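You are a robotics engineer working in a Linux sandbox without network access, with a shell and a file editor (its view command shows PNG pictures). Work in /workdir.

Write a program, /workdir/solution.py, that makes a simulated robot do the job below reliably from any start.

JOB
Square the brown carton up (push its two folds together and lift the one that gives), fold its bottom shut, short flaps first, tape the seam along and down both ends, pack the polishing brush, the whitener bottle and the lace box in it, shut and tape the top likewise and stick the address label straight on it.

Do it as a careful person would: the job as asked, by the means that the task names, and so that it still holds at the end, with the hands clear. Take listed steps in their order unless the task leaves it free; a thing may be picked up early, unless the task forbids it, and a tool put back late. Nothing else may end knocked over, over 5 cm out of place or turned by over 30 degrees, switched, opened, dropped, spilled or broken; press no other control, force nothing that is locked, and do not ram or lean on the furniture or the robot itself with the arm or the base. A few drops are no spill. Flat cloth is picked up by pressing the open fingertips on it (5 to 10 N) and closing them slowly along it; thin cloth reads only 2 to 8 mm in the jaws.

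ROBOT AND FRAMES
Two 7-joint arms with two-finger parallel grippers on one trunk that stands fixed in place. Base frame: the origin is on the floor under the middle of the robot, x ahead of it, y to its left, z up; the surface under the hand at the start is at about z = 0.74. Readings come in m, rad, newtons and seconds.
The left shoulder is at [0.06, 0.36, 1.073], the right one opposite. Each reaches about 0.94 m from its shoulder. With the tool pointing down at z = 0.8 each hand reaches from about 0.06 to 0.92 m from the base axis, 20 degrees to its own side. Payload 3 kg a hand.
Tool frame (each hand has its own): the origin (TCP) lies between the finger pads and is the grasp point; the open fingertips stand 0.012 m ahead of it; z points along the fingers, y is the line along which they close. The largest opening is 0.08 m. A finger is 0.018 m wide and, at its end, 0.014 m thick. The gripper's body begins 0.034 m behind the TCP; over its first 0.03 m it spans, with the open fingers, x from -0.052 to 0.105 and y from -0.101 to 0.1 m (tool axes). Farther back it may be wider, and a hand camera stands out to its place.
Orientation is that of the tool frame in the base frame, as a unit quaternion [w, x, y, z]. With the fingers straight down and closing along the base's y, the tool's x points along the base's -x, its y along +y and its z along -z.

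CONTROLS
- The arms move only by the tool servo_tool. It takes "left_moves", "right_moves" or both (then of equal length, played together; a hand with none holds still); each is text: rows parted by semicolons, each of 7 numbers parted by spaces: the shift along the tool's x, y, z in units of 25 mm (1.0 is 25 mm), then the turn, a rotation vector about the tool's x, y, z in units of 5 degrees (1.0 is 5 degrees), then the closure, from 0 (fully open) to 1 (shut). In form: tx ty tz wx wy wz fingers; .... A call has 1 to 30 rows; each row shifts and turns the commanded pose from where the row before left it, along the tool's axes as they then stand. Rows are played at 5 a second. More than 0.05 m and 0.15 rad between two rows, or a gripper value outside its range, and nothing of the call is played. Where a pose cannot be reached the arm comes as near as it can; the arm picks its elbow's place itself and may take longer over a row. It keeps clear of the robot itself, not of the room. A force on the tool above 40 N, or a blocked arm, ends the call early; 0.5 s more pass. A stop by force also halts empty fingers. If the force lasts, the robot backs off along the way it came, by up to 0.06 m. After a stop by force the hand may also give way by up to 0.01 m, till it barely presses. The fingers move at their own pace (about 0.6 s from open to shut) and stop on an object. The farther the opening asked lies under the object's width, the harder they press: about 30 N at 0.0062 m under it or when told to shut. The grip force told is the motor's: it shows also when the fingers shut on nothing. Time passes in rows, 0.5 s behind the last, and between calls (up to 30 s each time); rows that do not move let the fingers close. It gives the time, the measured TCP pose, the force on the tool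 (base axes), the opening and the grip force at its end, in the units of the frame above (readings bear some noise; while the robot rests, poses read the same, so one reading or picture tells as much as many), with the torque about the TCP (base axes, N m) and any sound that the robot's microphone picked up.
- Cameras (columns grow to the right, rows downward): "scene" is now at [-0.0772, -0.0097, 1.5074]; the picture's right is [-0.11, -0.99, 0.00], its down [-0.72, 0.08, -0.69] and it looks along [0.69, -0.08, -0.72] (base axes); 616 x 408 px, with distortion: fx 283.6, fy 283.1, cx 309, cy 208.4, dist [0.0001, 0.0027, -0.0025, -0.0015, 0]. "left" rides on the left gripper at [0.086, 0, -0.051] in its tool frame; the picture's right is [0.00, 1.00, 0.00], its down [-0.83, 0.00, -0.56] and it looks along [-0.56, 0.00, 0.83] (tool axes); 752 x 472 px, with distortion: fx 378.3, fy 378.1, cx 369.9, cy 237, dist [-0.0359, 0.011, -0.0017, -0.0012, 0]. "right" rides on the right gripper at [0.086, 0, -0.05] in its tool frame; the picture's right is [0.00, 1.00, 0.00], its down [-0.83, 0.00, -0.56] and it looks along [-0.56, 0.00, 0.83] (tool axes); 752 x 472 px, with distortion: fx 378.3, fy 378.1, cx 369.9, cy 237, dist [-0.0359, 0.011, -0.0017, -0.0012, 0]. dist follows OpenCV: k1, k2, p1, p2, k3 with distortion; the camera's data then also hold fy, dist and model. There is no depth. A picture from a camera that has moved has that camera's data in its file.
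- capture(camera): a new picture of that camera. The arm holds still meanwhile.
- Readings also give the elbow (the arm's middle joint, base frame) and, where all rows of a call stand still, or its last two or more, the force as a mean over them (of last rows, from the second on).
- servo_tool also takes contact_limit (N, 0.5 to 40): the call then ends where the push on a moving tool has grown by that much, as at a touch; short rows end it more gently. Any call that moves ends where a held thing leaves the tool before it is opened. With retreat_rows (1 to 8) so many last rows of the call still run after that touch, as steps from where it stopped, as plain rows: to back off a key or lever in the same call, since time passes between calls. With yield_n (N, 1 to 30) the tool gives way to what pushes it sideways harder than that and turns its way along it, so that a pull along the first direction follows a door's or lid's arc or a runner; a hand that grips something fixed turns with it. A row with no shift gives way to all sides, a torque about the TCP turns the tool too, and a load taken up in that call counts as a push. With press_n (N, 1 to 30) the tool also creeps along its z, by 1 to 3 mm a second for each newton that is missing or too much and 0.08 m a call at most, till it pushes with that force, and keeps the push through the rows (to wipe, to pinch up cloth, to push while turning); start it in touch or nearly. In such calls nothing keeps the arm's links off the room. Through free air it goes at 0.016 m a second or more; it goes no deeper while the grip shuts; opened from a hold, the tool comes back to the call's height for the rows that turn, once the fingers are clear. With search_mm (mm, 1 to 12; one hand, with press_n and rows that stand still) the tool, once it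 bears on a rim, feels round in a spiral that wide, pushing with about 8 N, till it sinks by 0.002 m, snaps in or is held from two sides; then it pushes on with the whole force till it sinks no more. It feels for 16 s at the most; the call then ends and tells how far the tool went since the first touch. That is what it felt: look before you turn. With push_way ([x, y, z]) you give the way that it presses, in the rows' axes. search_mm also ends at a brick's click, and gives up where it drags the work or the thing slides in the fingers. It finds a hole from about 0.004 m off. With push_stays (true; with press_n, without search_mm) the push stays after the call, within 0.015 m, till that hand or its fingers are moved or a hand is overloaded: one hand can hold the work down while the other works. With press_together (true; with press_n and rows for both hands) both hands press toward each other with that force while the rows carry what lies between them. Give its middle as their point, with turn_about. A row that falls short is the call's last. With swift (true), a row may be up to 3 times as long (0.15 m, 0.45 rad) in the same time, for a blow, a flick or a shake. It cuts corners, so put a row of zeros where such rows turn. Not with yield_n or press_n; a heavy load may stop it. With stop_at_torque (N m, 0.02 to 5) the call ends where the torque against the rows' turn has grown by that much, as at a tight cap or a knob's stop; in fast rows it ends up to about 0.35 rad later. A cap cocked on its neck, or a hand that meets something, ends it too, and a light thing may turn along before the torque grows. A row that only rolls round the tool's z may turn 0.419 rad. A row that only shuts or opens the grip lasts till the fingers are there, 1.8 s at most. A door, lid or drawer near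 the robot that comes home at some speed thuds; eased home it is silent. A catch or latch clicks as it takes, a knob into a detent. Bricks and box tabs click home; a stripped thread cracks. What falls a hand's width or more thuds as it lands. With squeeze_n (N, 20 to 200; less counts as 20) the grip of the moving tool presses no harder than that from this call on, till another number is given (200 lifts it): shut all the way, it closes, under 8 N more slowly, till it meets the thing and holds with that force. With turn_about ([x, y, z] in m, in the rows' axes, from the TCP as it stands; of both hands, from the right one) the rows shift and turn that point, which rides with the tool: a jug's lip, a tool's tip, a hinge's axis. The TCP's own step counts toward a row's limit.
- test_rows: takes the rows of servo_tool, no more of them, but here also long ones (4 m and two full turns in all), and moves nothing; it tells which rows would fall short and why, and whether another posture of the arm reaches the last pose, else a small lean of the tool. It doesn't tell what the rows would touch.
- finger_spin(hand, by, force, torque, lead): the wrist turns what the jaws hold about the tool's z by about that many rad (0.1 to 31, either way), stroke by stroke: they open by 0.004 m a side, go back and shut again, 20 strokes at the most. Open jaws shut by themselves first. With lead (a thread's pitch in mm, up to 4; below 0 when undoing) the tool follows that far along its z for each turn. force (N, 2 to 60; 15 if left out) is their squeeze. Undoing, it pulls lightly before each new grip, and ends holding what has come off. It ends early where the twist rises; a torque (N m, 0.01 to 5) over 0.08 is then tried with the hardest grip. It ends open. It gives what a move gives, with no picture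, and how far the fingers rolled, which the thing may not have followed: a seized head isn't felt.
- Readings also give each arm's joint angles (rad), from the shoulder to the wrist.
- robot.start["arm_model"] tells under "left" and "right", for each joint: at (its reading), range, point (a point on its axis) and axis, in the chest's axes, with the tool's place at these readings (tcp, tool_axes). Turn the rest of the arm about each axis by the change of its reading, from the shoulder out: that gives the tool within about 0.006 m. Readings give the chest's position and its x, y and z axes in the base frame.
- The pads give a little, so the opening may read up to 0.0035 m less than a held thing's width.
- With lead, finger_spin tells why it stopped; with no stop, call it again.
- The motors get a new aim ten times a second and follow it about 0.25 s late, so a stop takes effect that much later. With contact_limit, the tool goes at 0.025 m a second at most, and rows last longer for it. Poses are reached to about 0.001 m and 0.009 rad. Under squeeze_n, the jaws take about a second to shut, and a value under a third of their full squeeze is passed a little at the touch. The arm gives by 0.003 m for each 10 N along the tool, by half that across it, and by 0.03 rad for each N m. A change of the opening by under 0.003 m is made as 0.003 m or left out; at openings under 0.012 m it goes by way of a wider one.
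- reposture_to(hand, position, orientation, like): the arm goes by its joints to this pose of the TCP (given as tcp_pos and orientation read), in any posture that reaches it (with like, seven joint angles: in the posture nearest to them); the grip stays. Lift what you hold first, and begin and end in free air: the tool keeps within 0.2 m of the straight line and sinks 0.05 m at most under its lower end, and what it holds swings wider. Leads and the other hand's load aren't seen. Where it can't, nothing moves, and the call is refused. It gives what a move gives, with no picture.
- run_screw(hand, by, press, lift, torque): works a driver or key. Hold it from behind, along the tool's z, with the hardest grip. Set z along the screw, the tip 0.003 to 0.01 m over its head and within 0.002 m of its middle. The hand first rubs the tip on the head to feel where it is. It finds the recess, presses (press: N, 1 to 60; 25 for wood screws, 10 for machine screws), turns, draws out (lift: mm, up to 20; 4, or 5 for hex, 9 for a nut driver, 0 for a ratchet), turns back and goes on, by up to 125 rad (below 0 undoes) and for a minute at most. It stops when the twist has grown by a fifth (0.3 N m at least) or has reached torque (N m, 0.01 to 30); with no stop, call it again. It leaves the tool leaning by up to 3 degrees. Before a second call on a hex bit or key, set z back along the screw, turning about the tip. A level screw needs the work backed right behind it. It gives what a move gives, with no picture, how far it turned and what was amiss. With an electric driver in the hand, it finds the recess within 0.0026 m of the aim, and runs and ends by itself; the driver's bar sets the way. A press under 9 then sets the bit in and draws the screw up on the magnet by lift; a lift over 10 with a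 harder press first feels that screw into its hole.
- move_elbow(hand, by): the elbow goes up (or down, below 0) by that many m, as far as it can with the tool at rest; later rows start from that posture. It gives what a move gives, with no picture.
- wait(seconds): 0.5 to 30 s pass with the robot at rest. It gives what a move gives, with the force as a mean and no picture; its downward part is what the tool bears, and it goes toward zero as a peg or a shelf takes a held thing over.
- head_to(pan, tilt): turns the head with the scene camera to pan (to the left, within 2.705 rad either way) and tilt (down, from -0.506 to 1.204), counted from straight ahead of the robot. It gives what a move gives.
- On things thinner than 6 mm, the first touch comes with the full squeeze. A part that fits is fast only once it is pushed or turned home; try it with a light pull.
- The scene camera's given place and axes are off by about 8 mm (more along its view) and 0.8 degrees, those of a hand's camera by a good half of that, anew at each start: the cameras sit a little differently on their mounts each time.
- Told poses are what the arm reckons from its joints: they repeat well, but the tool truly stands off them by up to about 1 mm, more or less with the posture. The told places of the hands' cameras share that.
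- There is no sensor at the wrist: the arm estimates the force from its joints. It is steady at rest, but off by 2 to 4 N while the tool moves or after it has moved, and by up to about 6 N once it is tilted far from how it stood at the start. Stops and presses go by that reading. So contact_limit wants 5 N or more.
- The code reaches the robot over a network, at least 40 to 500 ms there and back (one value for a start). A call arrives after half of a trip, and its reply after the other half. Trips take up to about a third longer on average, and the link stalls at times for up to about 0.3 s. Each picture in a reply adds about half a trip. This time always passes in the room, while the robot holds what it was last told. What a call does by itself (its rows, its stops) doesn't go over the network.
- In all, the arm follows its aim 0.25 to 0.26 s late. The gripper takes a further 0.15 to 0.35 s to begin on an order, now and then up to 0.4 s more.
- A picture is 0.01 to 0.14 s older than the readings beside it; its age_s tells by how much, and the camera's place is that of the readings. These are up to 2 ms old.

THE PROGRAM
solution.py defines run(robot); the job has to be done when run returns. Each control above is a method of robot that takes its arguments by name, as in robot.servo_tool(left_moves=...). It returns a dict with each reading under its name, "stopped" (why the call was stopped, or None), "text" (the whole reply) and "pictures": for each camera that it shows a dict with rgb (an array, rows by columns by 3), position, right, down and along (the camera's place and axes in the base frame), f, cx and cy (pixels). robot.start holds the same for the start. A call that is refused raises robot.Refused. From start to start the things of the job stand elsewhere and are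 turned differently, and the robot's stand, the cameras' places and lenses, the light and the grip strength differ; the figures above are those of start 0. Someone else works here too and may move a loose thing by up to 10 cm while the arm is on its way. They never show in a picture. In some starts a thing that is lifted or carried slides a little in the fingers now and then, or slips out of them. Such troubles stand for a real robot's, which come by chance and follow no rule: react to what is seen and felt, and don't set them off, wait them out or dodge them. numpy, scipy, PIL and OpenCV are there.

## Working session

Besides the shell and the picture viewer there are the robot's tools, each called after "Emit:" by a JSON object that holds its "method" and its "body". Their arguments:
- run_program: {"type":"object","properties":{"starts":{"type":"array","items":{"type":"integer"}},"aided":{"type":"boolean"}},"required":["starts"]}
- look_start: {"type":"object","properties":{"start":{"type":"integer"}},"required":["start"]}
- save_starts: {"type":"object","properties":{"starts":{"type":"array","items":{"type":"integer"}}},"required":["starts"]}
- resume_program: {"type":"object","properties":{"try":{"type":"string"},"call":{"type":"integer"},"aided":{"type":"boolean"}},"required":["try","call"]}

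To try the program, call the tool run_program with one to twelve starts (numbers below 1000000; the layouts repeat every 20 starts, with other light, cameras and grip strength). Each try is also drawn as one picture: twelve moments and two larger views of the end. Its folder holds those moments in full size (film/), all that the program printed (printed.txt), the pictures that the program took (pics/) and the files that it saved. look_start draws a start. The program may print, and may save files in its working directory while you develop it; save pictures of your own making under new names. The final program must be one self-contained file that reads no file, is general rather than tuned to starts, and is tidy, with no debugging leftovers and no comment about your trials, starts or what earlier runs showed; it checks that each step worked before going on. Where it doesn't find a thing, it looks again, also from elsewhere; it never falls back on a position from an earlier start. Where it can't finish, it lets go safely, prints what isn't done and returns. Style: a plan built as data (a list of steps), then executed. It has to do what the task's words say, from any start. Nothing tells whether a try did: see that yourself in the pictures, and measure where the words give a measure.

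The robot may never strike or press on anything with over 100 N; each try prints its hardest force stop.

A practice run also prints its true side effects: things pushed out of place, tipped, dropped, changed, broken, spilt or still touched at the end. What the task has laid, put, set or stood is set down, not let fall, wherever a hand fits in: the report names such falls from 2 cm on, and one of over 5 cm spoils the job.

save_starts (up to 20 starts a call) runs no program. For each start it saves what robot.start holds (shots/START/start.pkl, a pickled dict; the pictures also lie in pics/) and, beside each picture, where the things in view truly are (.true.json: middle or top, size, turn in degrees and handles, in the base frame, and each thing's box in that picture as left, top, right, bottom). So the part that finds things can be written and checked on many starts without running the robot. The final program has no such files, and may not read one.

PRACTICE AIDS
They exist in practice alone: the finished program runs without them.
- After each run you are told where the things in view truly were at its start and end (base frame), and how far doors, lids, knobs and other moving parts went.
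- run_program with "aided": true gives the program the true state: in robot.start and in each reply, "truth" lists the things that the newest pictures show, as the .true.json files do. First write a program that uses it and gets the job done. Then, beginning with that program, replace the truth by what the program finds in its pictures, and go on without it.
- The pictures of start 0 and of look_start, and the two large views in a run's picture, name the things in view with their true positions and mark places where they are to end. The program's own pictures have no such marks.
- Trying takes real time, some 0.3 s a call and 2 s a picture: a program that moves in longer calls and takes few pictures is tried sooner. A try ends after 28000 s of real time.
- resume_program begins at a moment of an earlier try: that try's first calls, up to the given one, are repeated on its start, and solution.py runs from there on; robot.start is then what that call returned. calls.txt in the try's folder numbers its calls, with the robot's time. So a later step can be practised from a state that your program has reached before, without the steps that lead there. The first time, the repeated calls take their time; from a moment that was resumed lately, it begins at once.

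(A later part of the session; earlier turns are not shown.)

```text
truly, at the start (base frame, m): brown carton middle [0.444, -0.168, 0.742], turned -100.0 degrees; polishing brush middle [0.394, 0.13, 0.759], turned -47.0 degrees; brown carton inside top [0.4, -0.161, 0.828], turned -100.0 degrees; whitener bottle middle [0.494, 0.02, 0.775], turned -37.0 degrees; lace box middle [0.563, 0.262, 0.755], turned -49.0 degrees; address label middle [0.623, 0.101, 0.815], turned -61.0 degrees; brown carton back top flap middle [0.508, -0.351, 0.752], turned to 0.0 degrees (shut 90.0, open 0.0); label feeder middle [0.646, 0.114, 0.777], turned -61.0 degrees; red tape gun middle [0.581, -0.489, 0.769], turned 0.0 degrees; brown carton back wall middle [0.416, -0.336, 0.752], turned to 178.0 degrees (shut 90.0, open 0.0); brown carton front top flap middle [0.537, -0.184, 0.742], turned to 0.0 degrees (shut 90.0, open 0.0); brown carton left top flap middle [0.539, -0.149, 0.749], turned to 0.0 degrees (shut 90.0, open 0.0); brown carton left wall middle [0.45, -0.134, 0.749], turned to 2.0 degrees (shut 90.0, open 0.0); leaflet middle [0.862, -0.225, 0.873], turned -88.0 degrees; brown carton back bottom flap middle [0.323, -0.32, 0.752], turned to 0.0 degrees (shut 90.0, open 0.0); steel rod middle [0.505, 0.402, 0.762], turned 0.0 degrees
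truly, at the end (base frame, m): brown carton middle [0.406, -0.152, 0.792], turned 53.0 degrees; address label middle [0.448, -0.175, 0.845], turned 143.0 degrees
truly, parts that move: brown carton back top flap turns from 90 (shut) to 0 (open) degrees: 0 at the start, -1.5 to 90.3 on the way, 90.3 at the end; brown carton back wall turns from 90 (shut) to 0 (open) degrees: 178 at the start, 45.2 to 178 on the way, 92.2 at the end; brown carton front top flap turns from 90 (shut) to 0 (open) degrees: 0 at the start, -1.2 to 90.5 on the way, 90.4 at the end; brown carton left top flap turns from 90 (shut) to 0 (open) degrees: 0 at the start, -1.3 to 155.3 on the way, 95.1 at the end; brown carton left wall turns from 90 (shut) to 0 (open) degrees: 2 at the start, 2 to 134.8 on the way, 87.8 at the end; brown carton back bottom flap turns from 90 (shut) to 0 (open) degrees: 0 at the start, -5.3 to 90.4 on the way, 90 at the end; brown carton left bottom flap turns from 90 (shut) to 0 (open) degrees: 0 at the start, -0.3 to 155.2 on the way, 90 at the end; brown carton front bottom flap turns from 90 (shut) to 0 (open) degrees: 0 at the start, 0 to 90.4 on the way, 90.3 at the end
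FAILED 3 tape_seam t=489 Trouble('the tape does not hold the seam') ['tape_seam:2272']
Trouble while trying to tape the bottom: the tape does not hold the seam
ALL DONE upright 0.4776 -0.2035 yaw -127.1 sh 90.1 fl [90. 90. 90. 90.] | [0.406, -0.152, 0.792] 53.0/90

start 98: the program ran to its end; ended at 1064 s after 547 calls; force stops 0; side effects: none; picture: runs/083_start98/film.png
truly, at the start (base frame, m): polishing brush middle [0.334, 0.103, 0.759], turned 120.0 degrees; brown carton inside top [0.363, -0.164, 0.828], turned -65.0 degrees; whitener bottle middle [0.447, 0.268, 0.775], turned 162.0 degrees; lace box middle [0.351, 0.233, 0.755], turned 151.0 degrees; address label middle [0.571, 0.114, 0.815], turned -96.0 degrees; label feeder middle [0.597, 0.112, 0.777], turned -96.0 degrees; brown carton back wall middle [0.474, -0.3, 0.752], turned to 178.0 degrees (shut 90.0, open 0.0); brown carton back top flap middle [0.559, -0.261, 0.752], turned to 0.0 degrees (shut 90.0, open 0.0); brown carton back bottom flap middle [0.389, -0.339, 0.752], turned to 0.0 degrees (shut 90.0, open 0.0); leaflet middle [0.751, -0.227, 0.873], turned -86.0 degrees; steel rod middle [0.455, 0.402, 0.762], turned 0.0 degrees; brown carton front top flap middle [0.489, -0.107, 0.742], turned to 0.0 degrees (shut 90.0, open 0.0); brown carton left wall middle [0.389, -0.114, 0.749], turned to 2.0 degrees (shut 90.0, open 0.0); steel rod middle [0.455, 0.436, 0.762], turned 0.0 degrees; brown carton left top flap middle [0.471, -0.076, 0.749], turned to 0.0 degrees (shut 90.0, open 0.0); brown carton front bottom flap middle [0.318, -0.185, 0.742], turned to 0.0 degrees (shut 90.0, open 0.0)
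truly, at the end (base frame, m): brown carton middle [0.373, -0.151, 0.792], turned 50.0 degrees; address label middle [0.392, -0.513, 1.164], turned 147.0 degrees
truly, parts that move: brown carton back wall turns from 90 (shut) to 0 (open) degrees: 178 at the start, 46.1 to 178 on the way, 91.9 at the end; brown carton back top flap turns from 90 (shut) to 0 (open) degrees: 0 at the start, -1.4 to 90.4 on the way, 90.3 at the end; brown carton back bottom flap turns from 90 (shut) to 0 (open) degrees: 0 at the start, -6.9 to 90.3 on the way, 90 at the end; brown carton front top flap turns from 90 (shut) to 0 (open) degrees: 0 at the start, -1.3 to 90.5 on the way, 90.4 at the end; brown carton left wall turns from 90 (shut) to 0 (open) degrees: 2 at the start, 2 to 133.9 on the way, 88.1 at the end; brown carton left top flap turns from 90 (shut) to 0 (open) degrees: 0 at the start, -1.8 to 157.1 on the way, 95.4 at the end; brown carton front bottom flap turns from 90 (shut) to 0 (open) degrees: 0 at the start, 0 to 90.5 on the way, 90.4 at the end; brown carton left bottom flap turns from 90 (shut) to 0 (open) degrees: 0 at the start, -0.3 to 158.7 on the way, 90 at the end
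FAILED 4 make_room t=476 Trouble('the arms found no free way') ['make_room:2211', 'carry:2040', 'begin:1639', 'take_up:1634', 'take_up:608']
Trouble while trying to turn the carton over: the arms found no free way
FAILED 10 lay_label t=1038 Trouble('the label does not lie flat on the carton') ['lay_label:2436', 'label_on_top:2449']
Trouble while trying to lay the label on: the label does not lie flat on the carton
FAILED 10 lay_label t=1042 Trouble('the label does not lie flat on the carton') ['lay_label:2436', 'label_on_top:2449']
Trouble while trying to lay the label on: the label does not lie flat on the carton
FAILED 10 lay_label t=1046 Trouble('the label does not lie flat on the carton') ['lay_label:2436', 'label_on_top:2449']
Trouble while trying to lay the label on: the label does not lie flat on the carton
FAILED 10 lay_label t=1049 Trouble('the label does not lie flat on the carton') ['lay_label:2436', 'label_on_top:2449']
Trouble while trying to lay the label on: the label does not lie flat on the carton
FAILED 10 lay_label t=1053 Trouble('the label does not lie flat on the carton') ['lay_label:2436', 'label_on_top:2449']
Trouble while trying to lay the label on: the label does not lie flat on the carton
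FAILED 10 lay_label t=1057 Trouble('the label does not lie flat on the carton') ['lay_label:2436', 'label_on_top:2449']
Trouble while trying to lay the label on: the label does not lie flat on the carton
FAILED 10 lay_label t=1060 Trouble('the label does not lie flat on the carton') ['lay_label:2436', 'label_on_top:2449']
Trouble while trying to lay the label on: the label does not lie flat on the carton
GAVE UP at 10 lay the label on

start 99: the program ran to its end; ended at 844 s after 378 calls; force stops 0; side effects: none; picture: runs/083_start99/film.png
truly, at the start (base frame, m): brown carton middle [0.699, -0.254, 0.742], turned -109.0 degrees; polishing brush middle [0.588, 0.001, 0.759], turned 156.0 degrees; brown carton inside top [0.657, -0.24, 0.828], turned -109.0 degrees; whitener bottle middle [0.693, 0.112, 0.775], turned 93.0 degrees; lace box middle [0.569, 0.181, 0.755], turned -28.0 degrees; address label middle [0.814, 0.037, 0.815], turned -63.0 degrees; brown carton back bottom flap middle [0.556, -0.385, 0.752], turned to 0.0 degrees (shut 90.0, open 0.0); brown carton right bottom flap middle [0.549, -0.42, 0.745], turned to -0.0 degrees (shut 90.0, open 0.0); brown carton front bottom flap middle [0.61, -0.224, 0.742], turned to 0.0 degrees (shut 90.0, open 0.0); brown carton left bottom flap middle [0.625, -0.192, 0.749], turned to 0.0 degrees (shut 90.0, open 0.0); brown carton back wall middle [0.645, -0.415, 0.752], turned to 178.0 degrees (shut 90.0, open 0.0); steel rod middle [0.705, 0.302, 0.762], turned 0.0 degrees; brown carton left wall middle [0.71, -0.221, 0.749], turned to 2.0 degrees (shut 90.0, open 0.0); steel rod middle [0.705, 0.336, 0.762], turned 0.0 degrees; steel rod middle [0.705, 0.37, 0.762], turned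 0.0 degrees; label feeder middle [0.837, 0.049, 0.777], turned -63.0 degrees
truly, at the end (base frame, m): brown carton middle [0.62, -0.442, 0.876], turned 6.0 degrees; polishing brush middle [0.588, 0.001, 0.759], turned 156.0 degrees; whitener bottle middle [0.693, 0.112, 0.775], turned 93.0 degrees; lace box middle [0.569, 0.181, 0.755], turned -28.0 degrees; address label middle [0.814, 0.037, 0.815], turned -63.0 degrees; brown carton front bottom flap middle [0.617, -0.407, 0.953], turned to 53.5 degrees (shut 90.0, open 0.0); brown carton left bottom flap middle [0.537, -0.365, 0.921], turned to 93.2 degrees (shut 90.0, open 0.0); brown carton left wall middle [0.494, -0.367, 0.876], turned to 87.7 degrees (shut 90.0, open 0.0); brown carton back bottom flap middle [0.613, -0.303, 0.953], turned to 53.5 degrees (shut 90.0, open 0.0)
truly, parts that move: brown carton back bottom flap turns from 90 (shut) to 0 (open) degrees: 0 at the start, -5.4 to 90.4 on the way, 53.5 at the end; brown carton right bottom flap turns from 90 (shut) to 0 (open) degrees: -0 at the start, -0.4 to 155.2 on the way, 93.9 at the end; brown carton front bottom flap turns from 90 (shut) to 0 (open) degrees: 0 at the start, 0 to 90.6 on the way, 53.5 at the end; brown carton left bottom flap turns from 90 (shut) to 0 (open) degrees: 0 at the start, -0.6 to 153.9 on the way, 93.2 at the end; brown carton back wall turns from 90 (shut) to 0 (open) degrees: 178 at the start, 45 to 178 on the way, 92.3 at the end; brown carton left wall turns from 90 (shut) to 0 (open) degrees: 2 at the start, 2 to 135 on the way, 87.7 at the end; brown carton back top flap turns from 90 (shut) to 0 (open) degrees: 0 at the start, -1.3 to 3.3 on the way, 1.3 at the end; brown carton right top flap turns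 from 90 (shut) to 0 (open) degrees: -0 at the start, -0 to 0.4 on the way, 0.4 at the end
FAILED 3 tape_seam t=562 Trouble('the tape does not hold the seam') ['tape_seam:2272']
Trouble while trying to tape the bottom: the tape does not hold the seam
FAILED 3 tape_seam t=758 Trouble('stopped (right hand): the held thing left the tool; the commanded pose is now the measured one') ['tape_seam:2270', 'put_back:1753', 'take_up:1634', 'take_up:606', '<genexpr>:606']
Trouble while trying to tape the bottom: stopped (right hand): the held thing left the tool; the commanded pose is now the measured one
The tape gun has slipped out of the right hand.
FAILED 3 make_room t=785 Trouble('there is no place to work on the carton') ['make_room:2216']
Trouble while trying to tape the bottom: there is no place to work on the carton
FAILED 3 make_room t=802 Trouble('there is no place to work on the carton') ['make_room:2216']
Trouble while trying to tape the bottom: there is no place to work on the carton
FAILED 3 make_room t=812 Trouble('there is no place to work on the carton') ['make_room:2216']
Trouble while trying to tape the bottom: there is no place to work on the carton
FAILED 3 make_room t=822 Trouble('there is no place to work on the carton') ['make_room:2216']
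Trouble while trying to tape the bottom: there is no place to work on the carton
FAILED 3 make_room t=833 Trouble('there is no place to work on the carton') ['make_room:2216']
Trouble while trying to tape the bottom: there is no place to work on the carton
GAVE UP at 3 tape the bottom

start 82: the program ran to its end; ended at 2087 s after 1051 calls; force stops 0; side effects: none; picture: runs/083_start82/film.png
truly, at the start (base frame, m): brown carton middle [0.549, -0.133, 0.742], turned -101.0 degrees; polishing brush middle [0.326, -0.079, 0.759], turned 30.0 degrees; brown carton inside top [0.505, -0.124, 0.828], turned -101.0 degrees; whitener bottle middle [0.342, 0.037, 0.775], turned -2.0 degrees; lace box middle [0.434, 0.14, 0.755], turned 85.0 degrees; address label middle [0.561, 0.125, 0.815], turned -64.0 degrees; label feeder middle [0.585, 0.136, 0.777], turned -64.0 degrees; brown carton back wall middle [0.517, -0.299, 0.752], turned to 178.0 degrees (shut 90.0, open 0.0); brown carton back bottom flap middle [0.425, -0.282, 0.752], turned to 0.0 degrees (shut 90.0, open 0.0); brown carton back top flap middle [0.609, -0.317, 0.752], turned to 0.0 degrees (shut 90.0, open 0.0); brown carton left wall middle [0.555, -0.098, 0.749], turned to 2.0 degrees (shut 90.0, open 0.0); brown carton front bottom flap middle [0.456, -0.115, 0.742], turned to 0.0 degrees (shut 90.0, open 0.0); brown carton left bottom flap middle [0.467, -0.081, 0.749], turned to 0.0 degrees (shut 90.0, open 0.0); brown carton front top flap middle [0.641, -0.15, 0.742], turned to 0.0 degrees (shut 90.0, open 0.0); leaflet middle [0.783, -0.251, 0.873], turned -96.0 degrees; brown carton left top flap middle [0.644, -0.115, 0.749], turned to 0.0 degrees (shut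 90.0, open 0.0)
truly, at the end (base frame, m): brown carton middle [0.403, -0.146, 0.792], turned 49.0 degrees; address label middle [0.442, -0.173, 0.845], turned 139.0 degrees
truly, parts that move: brown carton back wall turns from 90 (shut) to 0 (open) degrees: 178 at the start, 45.4 to 178 on the way, 92.2 at the end; brown carton back bottom flap turns from 90 (shut) to 0 (open) degrees: 0 at the start, -5.1 to 90.4 on the way, 90 at the end; brown carton back top flap turns from 90 (shut) to 0 (open) degrees: 0 at the start, -1.5 to 90.4 on the way, 90.3 at the end; brown carton left wall turns from 90 (shut) to 0 (open) degrees: 2 at the start, 2 to 134.6 on the way, 87.8 at the end; brown carton front bottom flap turns from 90 (shut) to 0 (open) degrees: 0 at the start, 0 to 90.5 on the way, 90 at the end; brown carton left bottom flap turns from 90 (shut) to 0 (open) degrees: 0 at the start, -0.1 to 155.4 on the way, 89.9 at the end; brown carton front top flap turns from 90 (shut) to 0 (open) degrees: 0 at the start, -1.1 to 90.5 on the way, 90.4 at the end; brown carton left top flap turns from 90 (shut) to 0 (open) degrees: 0 at the start, -1.3 to 154.8 on the way, 95.3 at the end
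FAILED 3 tape_seam t=440 Trouble('the tape does not hold the seam') ['tape_seam:2272']
Trouble while trying to tape the bottom: the tape does not hold the seam
FAILED 3 tape_seam t=615 Trouble('the tape does not hold the seam') ['tape_seam:2272']
Trouble while trying to tape the bottom: the tape does not hold the seam
FAILED 3 tape_seam t=786 Trouble('the tape does not hold the seam') ['tape_seam:2272']
Trouble while trying to tape the bottom: the tape does not hold the seam
FAILED 3 tape_seam t=971 Trouble('the tape does not hold the seam') ['tape_seam:2272']
Trouble while trying to tape the bottom: the tape does not hold the seam
FAILED 3 tape_seam t=1143 Trouble('the tape does not hold the seam') ['tape_seam:2272']
Trouble while trying to tape the bottom: the tape does not hold the seam
FAILED 3 tape_seam t=1322 Trouble('the tape does not hold the seam') ['tape_seam:2272']
Trouble while trying to tape the bottom: the tape does not hold the seam
ALL DONE upright 0.4701 -0.2031 yaw -130.7 sh 90.1 fl [90. 90. 90. 90.] | [0.403, -0.146, 0.792] 49.0/90

start 85: the program ran to its end; ended at 1154 s after 568 calls; force stops 0; side effects: none; picture: runs/083_start85/film.png
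truly, at the start (base frame, m): brown carton middle [0.514, -0.248, 0.742], turned -89.0 degrees; polishing brush middle [0.385, -0.021, 0.759], turned -164.0 degrees; brown carton inside top [0.469, -0.249, 0.828], turned -89.0 degrees; whitener bottle middle [0.37, 0.09, 0.775], turned -24.0 degrees; lace box middle [0.462, 0.131, 0.755], turned 178.0 degrees; address label middle [0.523, -0.015, 0.815], turned -87.0 degrees; brown carton back wall middle [0.517, -0.418, 0.752], turned to 178.0 degrees (shut 90.0, open 0.0); brown carton back top flap middle [0.61, -0.416, 0.752], turned to 0.0 degrees (shut 90.0, open 0.0); brown carton back bottom flap middle [0.423, -0.42, 0.752], turned to 0.0 degrees (shut 90.0, open 0.0); label feeder middle [0.549, -0.013, 0.777], turned -87.0 degrees; brown carton left wall middle [0.513, -0.213, 0.749], turned to 2.0 degrees (shut 90.0, open 0.0); brown carton front top flap middle [0.608, -0.247, 0.742], turned to 0.0 degrees (shut 90.0, open 0.0); brown carton left top flap middle [0.603, -0.212, 0.749], turned to 0.0 degrees (shut 90.0, open 0.0); brown carton front bottom flap middle [0.42, -0.25, 0.742], turned to 0.0 degrees (shut 90.0, open 0.0); brown carton left bottom flap middle [0.423, -0.215, 0.749], turned to 0.0 degrees (shut 90.0, open 0.0); leaflet middle [0.798, -0.245, 0.873], turned -96.0 degrees
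truly, at the end (base frame, m): brown carton middle [0.388, -0.215, 0.792], turned 40.0 degrees; address label middle [0.419, -0.247, 0.845], turned 130.0 degrees; brown carton left top flap middle [0.383, -0.331, 0.834], turned to 97.4 degrees (shut 90.0, open 0.0); brown carton back top flap middle [0.473, -0.314, 0.843], turned to 90.4 degrees (shut 90.0, open 0.0)
truly, parts that move: brown carton back wall turns from 90 (shut) to 0 (open) degrees: 178 at the start, 45.6 to 178 on the way, 91 at the end; brown carton back top flap turns from 90 (shut) to 0 (open) degrees: 0 at the start, -1.5 to 90.4 on the way, 90.4 at the end; brown carton back bottom flap turns from 90 (shut) to 0 (open) degrees: 0 at the start, -5.9 to 90.2 on the way, 90 at the end; brown carton left wall turns from 90 (shut) to 0 (open) degrees: 2 at the start, 2 to 134.4 on the way, 89 at the end; brown carton front top flap turns from 90 (shut) to 0 (open) degrees: 0 at the start, -0.6 to 90.7 on the way, 90.6 at the end; brown carton left top flap turns from 90 (shut) to 0 (open) degrees: 0 at the start, -1.3 to 154.5 on the way, 97.4 at the end; brown carton front bottom flap turns from 90 (shut) to 0 (open) degrees: 0 at the start, 0 to 90.6 on the way, 90 at the end; brown carton left bottom flap turns from 90 (shut) to 0 (open) degrees: 0 at the start, -0.1 to 153.2 on the way, 90 at the end
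ALL DONE upright 0.4435 -0.2823 yaw -140.6 sh 90.1 fl [90. 90. 90. 90.] | [0.388, -0.215, 0.792] 40.0/90 LTF=97 BTF=90
```

```bash
cd /workdir
cat parts/74_shut.py
```

```text
MAKESHIFT = 0.26


def folding_plan(bench, carton, ways, each):
    return bench.choose(for_both(ways, carton), [carton.body()], each=each // 3, close=[carton.block()])


def fold_short_flaps(bench):
    hands, carton = bench.hands, bench.carton
    if max(carton.flaps[::2]) > FOLDED:
        return
    tracks = bench.begin(folding_plan(bench, carton, short_flap_ways, THOROUGH))
    bench.expect(*(carton._replace(flaps=(carton.flaps[0], a, carton.flaps[2], b)) for a in (98, 78) for b in (98, 78)))
    hands.play(tracks, 1, 2, step=0.025)
    hands.play(tracks, 2, 7, step=0.01)
    hands.play(tracks, 7, 9, step=0.004)
    hands.wait(8)
    if max(hands.pose(hand).p[2] - hands.aim[hand].p[2] for hand in HANDS) > 0.005:
        raise Trouble("something is in the way of a short flap")
    hands.play(tracks, 9, step=0.025)
    if min(bench.locate().flaps[1::2]) < 80:
        raise Trouble("the short flaps do not stay down")


def fold_long_flaps(bench):
    hands, carton = bench.hands, bench.carton
    if min(carton.flaps[::2]) > FOLDED:
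        return
    tracks = bench.begin(folding_plan(bench, carton, long_flap_ways, THOROUGH))
    bench.expect(*(carton._replace(flaps=(angle, 90, angle, 90)) for angle in (48, 38, 58, 25)))
    hands.play(tracks, 1, 3, step=0.02)
    hands.play(tracks, 3, 8, step=0.008)
    hands.wait(5)
    hands.play(tracks, 8, step=0.02)
    if min(bench.locate().flaps[::2]) <= FOLDED:
        raise Trouble("the long flaps do not stay folded")


def tape_plan(bench, carton, each, to_beat=0):
    """The merit, the gun's way, and the other hand's ways to hold the carton ahead of the gun and behind it."""
    shut, blocks = carton._replace(flaps=SHUT), bench.blocks(GUN)
    pickings = bench.pickings(GUN, "right", carton)
    guns = [choice for grip in GRIPS[GUN] if any(picking.way.note is grip for picking in pickings)
            for choice in bench.planner.rate("right", tape_ways(shut, grip), blocks, [shut.block()], load_of(GUN, grip), each)]
    holds, best = {}, (to_beat, None)
    for gun in varied(sorted(guns, key=lambda choice: -choice.merit), 8):
        way, (centres, radii) = gun.way.side, gun.balls
        rated = [(gun.merit, gun)]
        for phase, ways in ((slice(HANDOVER + 1), holding_ways), (slice(RESUME, None), steadying_ways)):
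            if min(merit for merit, _ in rated) > best[0]:
                if (way, ways) not in holds:
                    holds[way, ways] = bench.planner.rate("left", ways(shut, way), blocks, [shut.block()], each=each // 8 + 1)
                rated.append(beside(holds[way, ways], centres[phase], radii))
        merits, choices = zip(*rated)
        if min(merits) > best[0]:
            best = min(merits), choices
    return best if best[1] else (0, None)


def shutting_merit(bench, carton, to_beat, each):
    """A place that suits the taping as well as the folding saves a move in between."""
    merit = tape_plan(bench, carton, each, to_beat)[0]
    if min(carton.flaps[::2]) <= FOLDED:
        merit = max(merit, MAKESHIFT)
        for ways in (short_flap_ways, long_flap_ways):
            if merit > to_beat:
                merit = min(merit, folding_plan(bench, carton, ways, each)[0])
    return merit


def work_places(bench):
    """Free places for the standing carton, those first that mostly suit both arms: ahead, aslant and wholly on the table."""
    places = [bench.carton._replace(x=bench.edge + x, y=y, yaw=bench.carton.yaw + wrap(yaw - bench.carton.yaw, 180), shear=90)
              for x in np.arange(0.105, 0.32, 0.025) for y in np.arange(-0.4, 0.05, 0.04) for yaw in range(0, 180, 10)]
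    places.sort(key=lambda c: math.hypot(c.x - 0.5, c.y + 0.18) + 0.003 * abs(wrap(c.yaw - 25, 180))
                + 0.15 * (c.overhang(bench.edge) > 0.01))
    return (c for c in places if c.overhang(bench.edge) < 0.04 and c.room(bench.blocks()) > 0.02)


def carrying_plan(bench, place, each):
    """The carton is drawn by its short flaps while they stand, by one alone once it cannot shear, else by two corners."""
    carton = bench.carton
    steps = 2 + round(math.dist(carton[1:3], place[1:3]) / 0.06 + abs(place.yaw - carton.yaw) / 20)
    path = [carton, *glide(carton, place, steps)]
    if min(c.room(bench.blocks()) for c in path[1:]) < 0.012:
        return 0, None
    if max(carton.flaps) > 15:
        return bench.choose(for_both(caging_ways, path), each=each)
    ways = for_both(pinching_ways, path)
    if carton.stance == UPRIGHT:
        return bench.choose_either(ways["left"], bulk=[carton.body()], each=each)
    return bench.choose(ways, bulk=[carton.body()], each=each)


def make_room(merit_of, wanted, bench):
    """Brings the standing carton to where the arms can do the coming work on it."""
    def rate(each, place, to_beat):
        merit = merit_of(bench, place, to_beat, each)
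        return min(merit, 2 * carrying_plan(bench, place, each // 5)[0]) if merit > to_beat else 0

    for attempt, enough in enumerate((wanted, min(wanted, 0.3), 0.2, 0.1, 0.1)):
        here = merit_of(bench, bench.carton, 0, THOROUGH)
        if here > enough:
            return
        merit, place = best_of(work_places(bench), partial(rate, min(20 + 20 * attempt, THOROUGH)))
        if merit > 1.2 * here:
            carry(bench, carrying_plan(bench, place, THOROUGH), place)
        elif here > 0.1:
            return
        elif attempt and not give_way(bench):
            break
    raise Trouble("there is no place to work on the carton")


def press_down(bench, choice):
    """The left hand comes down on the carton's top while the right one stays where it is."""
    hands = bench.hands
    hands.grip({"left": choice.way.poses[0].gap})
    hover, near, *down = bench.take_up((choice.merit, {"left": choice}), busy="right")["left"]
    hands.move("left", near, step=0.02)
    hands.move("left", *down, shifted(down[-1], -0.01 * Z), step=0.005, hold=1)
    if not -0.0085 < hands.pose("left").p[2] - down[-1].p[2] < 0.006:
        raise Trouble("the left hand does not rest on shut flaps")
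    return hover


def roll_on_wall(hands, poses, grip, inward):
    """Leads the roller against a wall till the wrist feels the push or the gun gives in the fingers, then along the wall."""
    lever = cross(poses[0].R @ grip.axes.T @ (ROLLER - grip.point), -inward)
    hands.move("right", shifted(poses[0], -0.021 * inward), step=0.004, hold=1)
    free, gap = hands.torque("right"), hands.gap("right")
    for depth in np.arange(-0.015, 0.013, 0.002):
        hands.move("right", shifted(poses[0], depth * inward), step=0.003, hold=1)
        if (hands.torque("right") - free) @ lever > WALL_PUSH * lever @ lever or hands.gap("right") > gap + 0.0005:
            break
    hands.move("right", *(shifted(pose, (depth + 0.001) * inward) for pose in poses[1:]), step=0.005, hold=1)


def tape_seam(bench):
    hands, carton = bench.hands, bench.carton
    if carton.shut and tape_is_whole(bench):
        return
    merit, choices = tape_plan(bench, carton, THOROUGH)
    if not choices:
        raise Trouble("the tape gun cannot be led over the carton")
    gun, ahead, behind = choices
    grip, travel = gun.way.note, gun.way.side * carton.along
    take(bench, "right", GUN, [c for c in bench.pickings(GUN, "right", carton) if c.way.note is grip], FIRM)
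    tracks = bench.take_up((merit, {"right": gun}))
    bench.recheck()
    hover = press_down(bench, ahead)
    bench.expect(carton._replace(shear=90, flaps=SHUT))
    hands.play(tracks, 1, 2, step=0.02)
    roll_on_wall(hands, tracks["right"][2:4], grip, travel)
    longer = hands.feel_down("right", tracks["right"][4], 0.016, 0.02) - TOP_GIVE
    tracks = {"right": [shifted(pose, -longer * pose.R @ grip.axes.T @ X) for pose in tracks["right"]]}
    hands.play(tracks, 4, HANDOVER + 1, step=0.008, swing=0.05)
    hands.move("left", hover, step=0.02)
    hands.park(bench.everything(), busy="right")
    hands.play(tracks, HANDOVER + 1, RESUME + 1, step=0.008, swing=0.05)
    hover = press_down(bench, behind)
    hands.play(tracks, RESUME + 1, -5, step=0.008, swing=0.05)
    roll_on_wall(hands, tracks["right"][-5:-2], grip, -travel)
    hands.play(tracks, -2, step=0.02)
    hands.move("left", hover, step=0.02)
    put_back(bench, "right")
    if not (bench.locate().shut and tape_is_whole(bench)):
        raise Trouble("the tape does not hold the seam")


def tape_is_whole(bench):
    """Looks with a hand's camera whether the tape runs along each half of the seam and down its end."""
    carton = bench.carton
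    for way in (1, -1):
        rated = bench.choose_either(inspecting_ways(carton, way), bulk=[carton.block()])
        view = bench.view(*bench.take_up(rated))
        seam = [carton.at(way * along, 0, CARD) for along in np.arange(0, 0.115, 0.01)]
        wall = [carton.at(way * (LENGTH / 2 + CARD), 0, -down) for down in np.arange(0.01, 0.045, 0.008)]
        points = np.array(seam + wall)
        bare = view.shows(points) & (view.sample(cv2.dilate(view.redness, np.ones((5, 5))), view.project(points)) < 0.22)
        if bare.sum() > 1:
            return False
    return True


def return_gun(bench):
    """Brings the tape gun back to where it lay before it slipped."""
    if GUN in bench.homes and np.linalg.norm((posed(ROLLER, bench.things[GUN]) - posed(ROLLER, bench.homes[GUN]))) > 0.02:
        take(bench, "right", GUN, bench.pickings(GUN, "right", bench.carton), FIRM)
        put_back(bench, "right")


def turning_plan(bench, carton, each):
    """The merit and the choices for rolling the carton over between the hands, where it stands."""
    best = (0, None)
    for wall, hand in itertools.product(range(4), HANDS):
        out = heading(carton.yaw + 90 * wall)
        thick, radius = (WIDTH, 0.17) if wall % 2 else (LENGTH, 0.145)
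        swept = upright_block(carton.middle, bearing(out), thick, 2 * radius, 0.99 - radius, 0.99 + radius)
        if out[1] * (1 if hand == "left" else -1) > -0.3 and clearance(points_of(swept), 0.0, bench.blocks()) > 0.005:
            ways = {hand: rolling_ways(carton, out), OTHER[hand]: backing_ways(carton, -out)}
            best = max(best, bench.choose(ways, bulk=[carton.block(), swept], each=each), key=lambda rated: rated[0])
    return best


def turning_merit(bench, carton, to_beat, each):
    return 1 if carton.stance == UPRIGHT else turning_plan(bench, carton, each // 2)[0]


def turn_over(bench):
    hands, carton = bench.hands, bench.carton
    if carton.stance == UPRIGHT:
        return
    tracks = bench.begin(turning_plan(bench, carton, THOROUGH))
    lengthwise = abs((tracks["left"][1].p - tracks["right"][1].p) @ carton.along) > WIDTH
    bench.expect(Carton(UPRIGHT, carton.x, carton.y, carton.yaw + 180 * lengthwise))
    hands.play(tracks, 1, 2, step=0.02)
    hands.play(tracks, 2, 3, step=0.004, hold=2)
    hands.play(tracks, 3, 5, step=0.015, hold=1)
    hands.play(tracks, 5, 11, swing=0.11)
    hands.play(tracks, 11, 12, step=0.02)
    hands.play(tracks, 12, 13, step=0.004, hold=1)
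    hands.play(tracks, 13, 14, step=0.005)
    hands.play(tracks, 14, step=0.02)
    if bench.locate().stance != UPRIGHT:
        raise Trouble("the carton was not turned over")
```

```bash
cd /workdir; for s in 82 83 85 86 88 89 91 93 94 95 98 99; do echo == $s; grep -h "GUN" runs/083_start$s/log.txt | sed 's/.*GUN//' | head -3 | tr '\n' ' '; grep -h -m1 -E "g2[0-9]\.[0-9]/[0-9][0-9]" runs/083_start$s/log.txt | sed -E 's/.*(g2[0-9]\.[0-9]\/[0-9]+).*/\1/'; done
```

```text
== 82
 [0.686, -0.018, 1.114] 86  [0.684, -0.018, 1.112] 86  [0.684, -0.017, 1.112] 86 g22.1/36
== 83
 [0.571, -0.073, 1.113] 86  [0.624, -0.177, 1.029] 86 g22.1/40
== 85
 [0.685, -0.097, 1.114] 86  [0.606, -0.143, 1.029] 86 g22.0/28
== 86
 [0.701, -0.089, 1.114] 86  [0.694, -0.082, 1.028] 86 g22.0/22
== 88
 [0.688, -0.063, 1.114] 89  [0.652, -0.098, 1.029] 89 g22.1/21
== 89
 [0.627, 0.012, 1.116] 89  [0.602, -0.04, 1.03] 88 g22.1/22
== 91
 [0.731, -0.105, 1.114] 86  [0.74, -0.103, 1.113] 86  [0.758, -0.1, 1.113] 86 g21.8/42
== 93
 [0.678, -0.055, 1.113] 89  [0.653, -0.058, 1.029] 89 g21.9/22
== 94
 [0.705, -0.091, 1.113] 86  [0.73, -0.067, 1.016] 86 g22.1/42
== 95
 [0.608, -0.032, 1.114] 86  [0.605, -0.029, 1.116] 86  [0.601, -0.03, 1.033] 86 g22.1/32
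== 98
 [0.602, -0.032, 1.115] 86  [0.575, -0.041, 1.03] 86 g22.0/40
== 99
 [0.825, -0.342, 1.115] 86  [0.826, -0.344, 1.115] 86 g22.0/31
```

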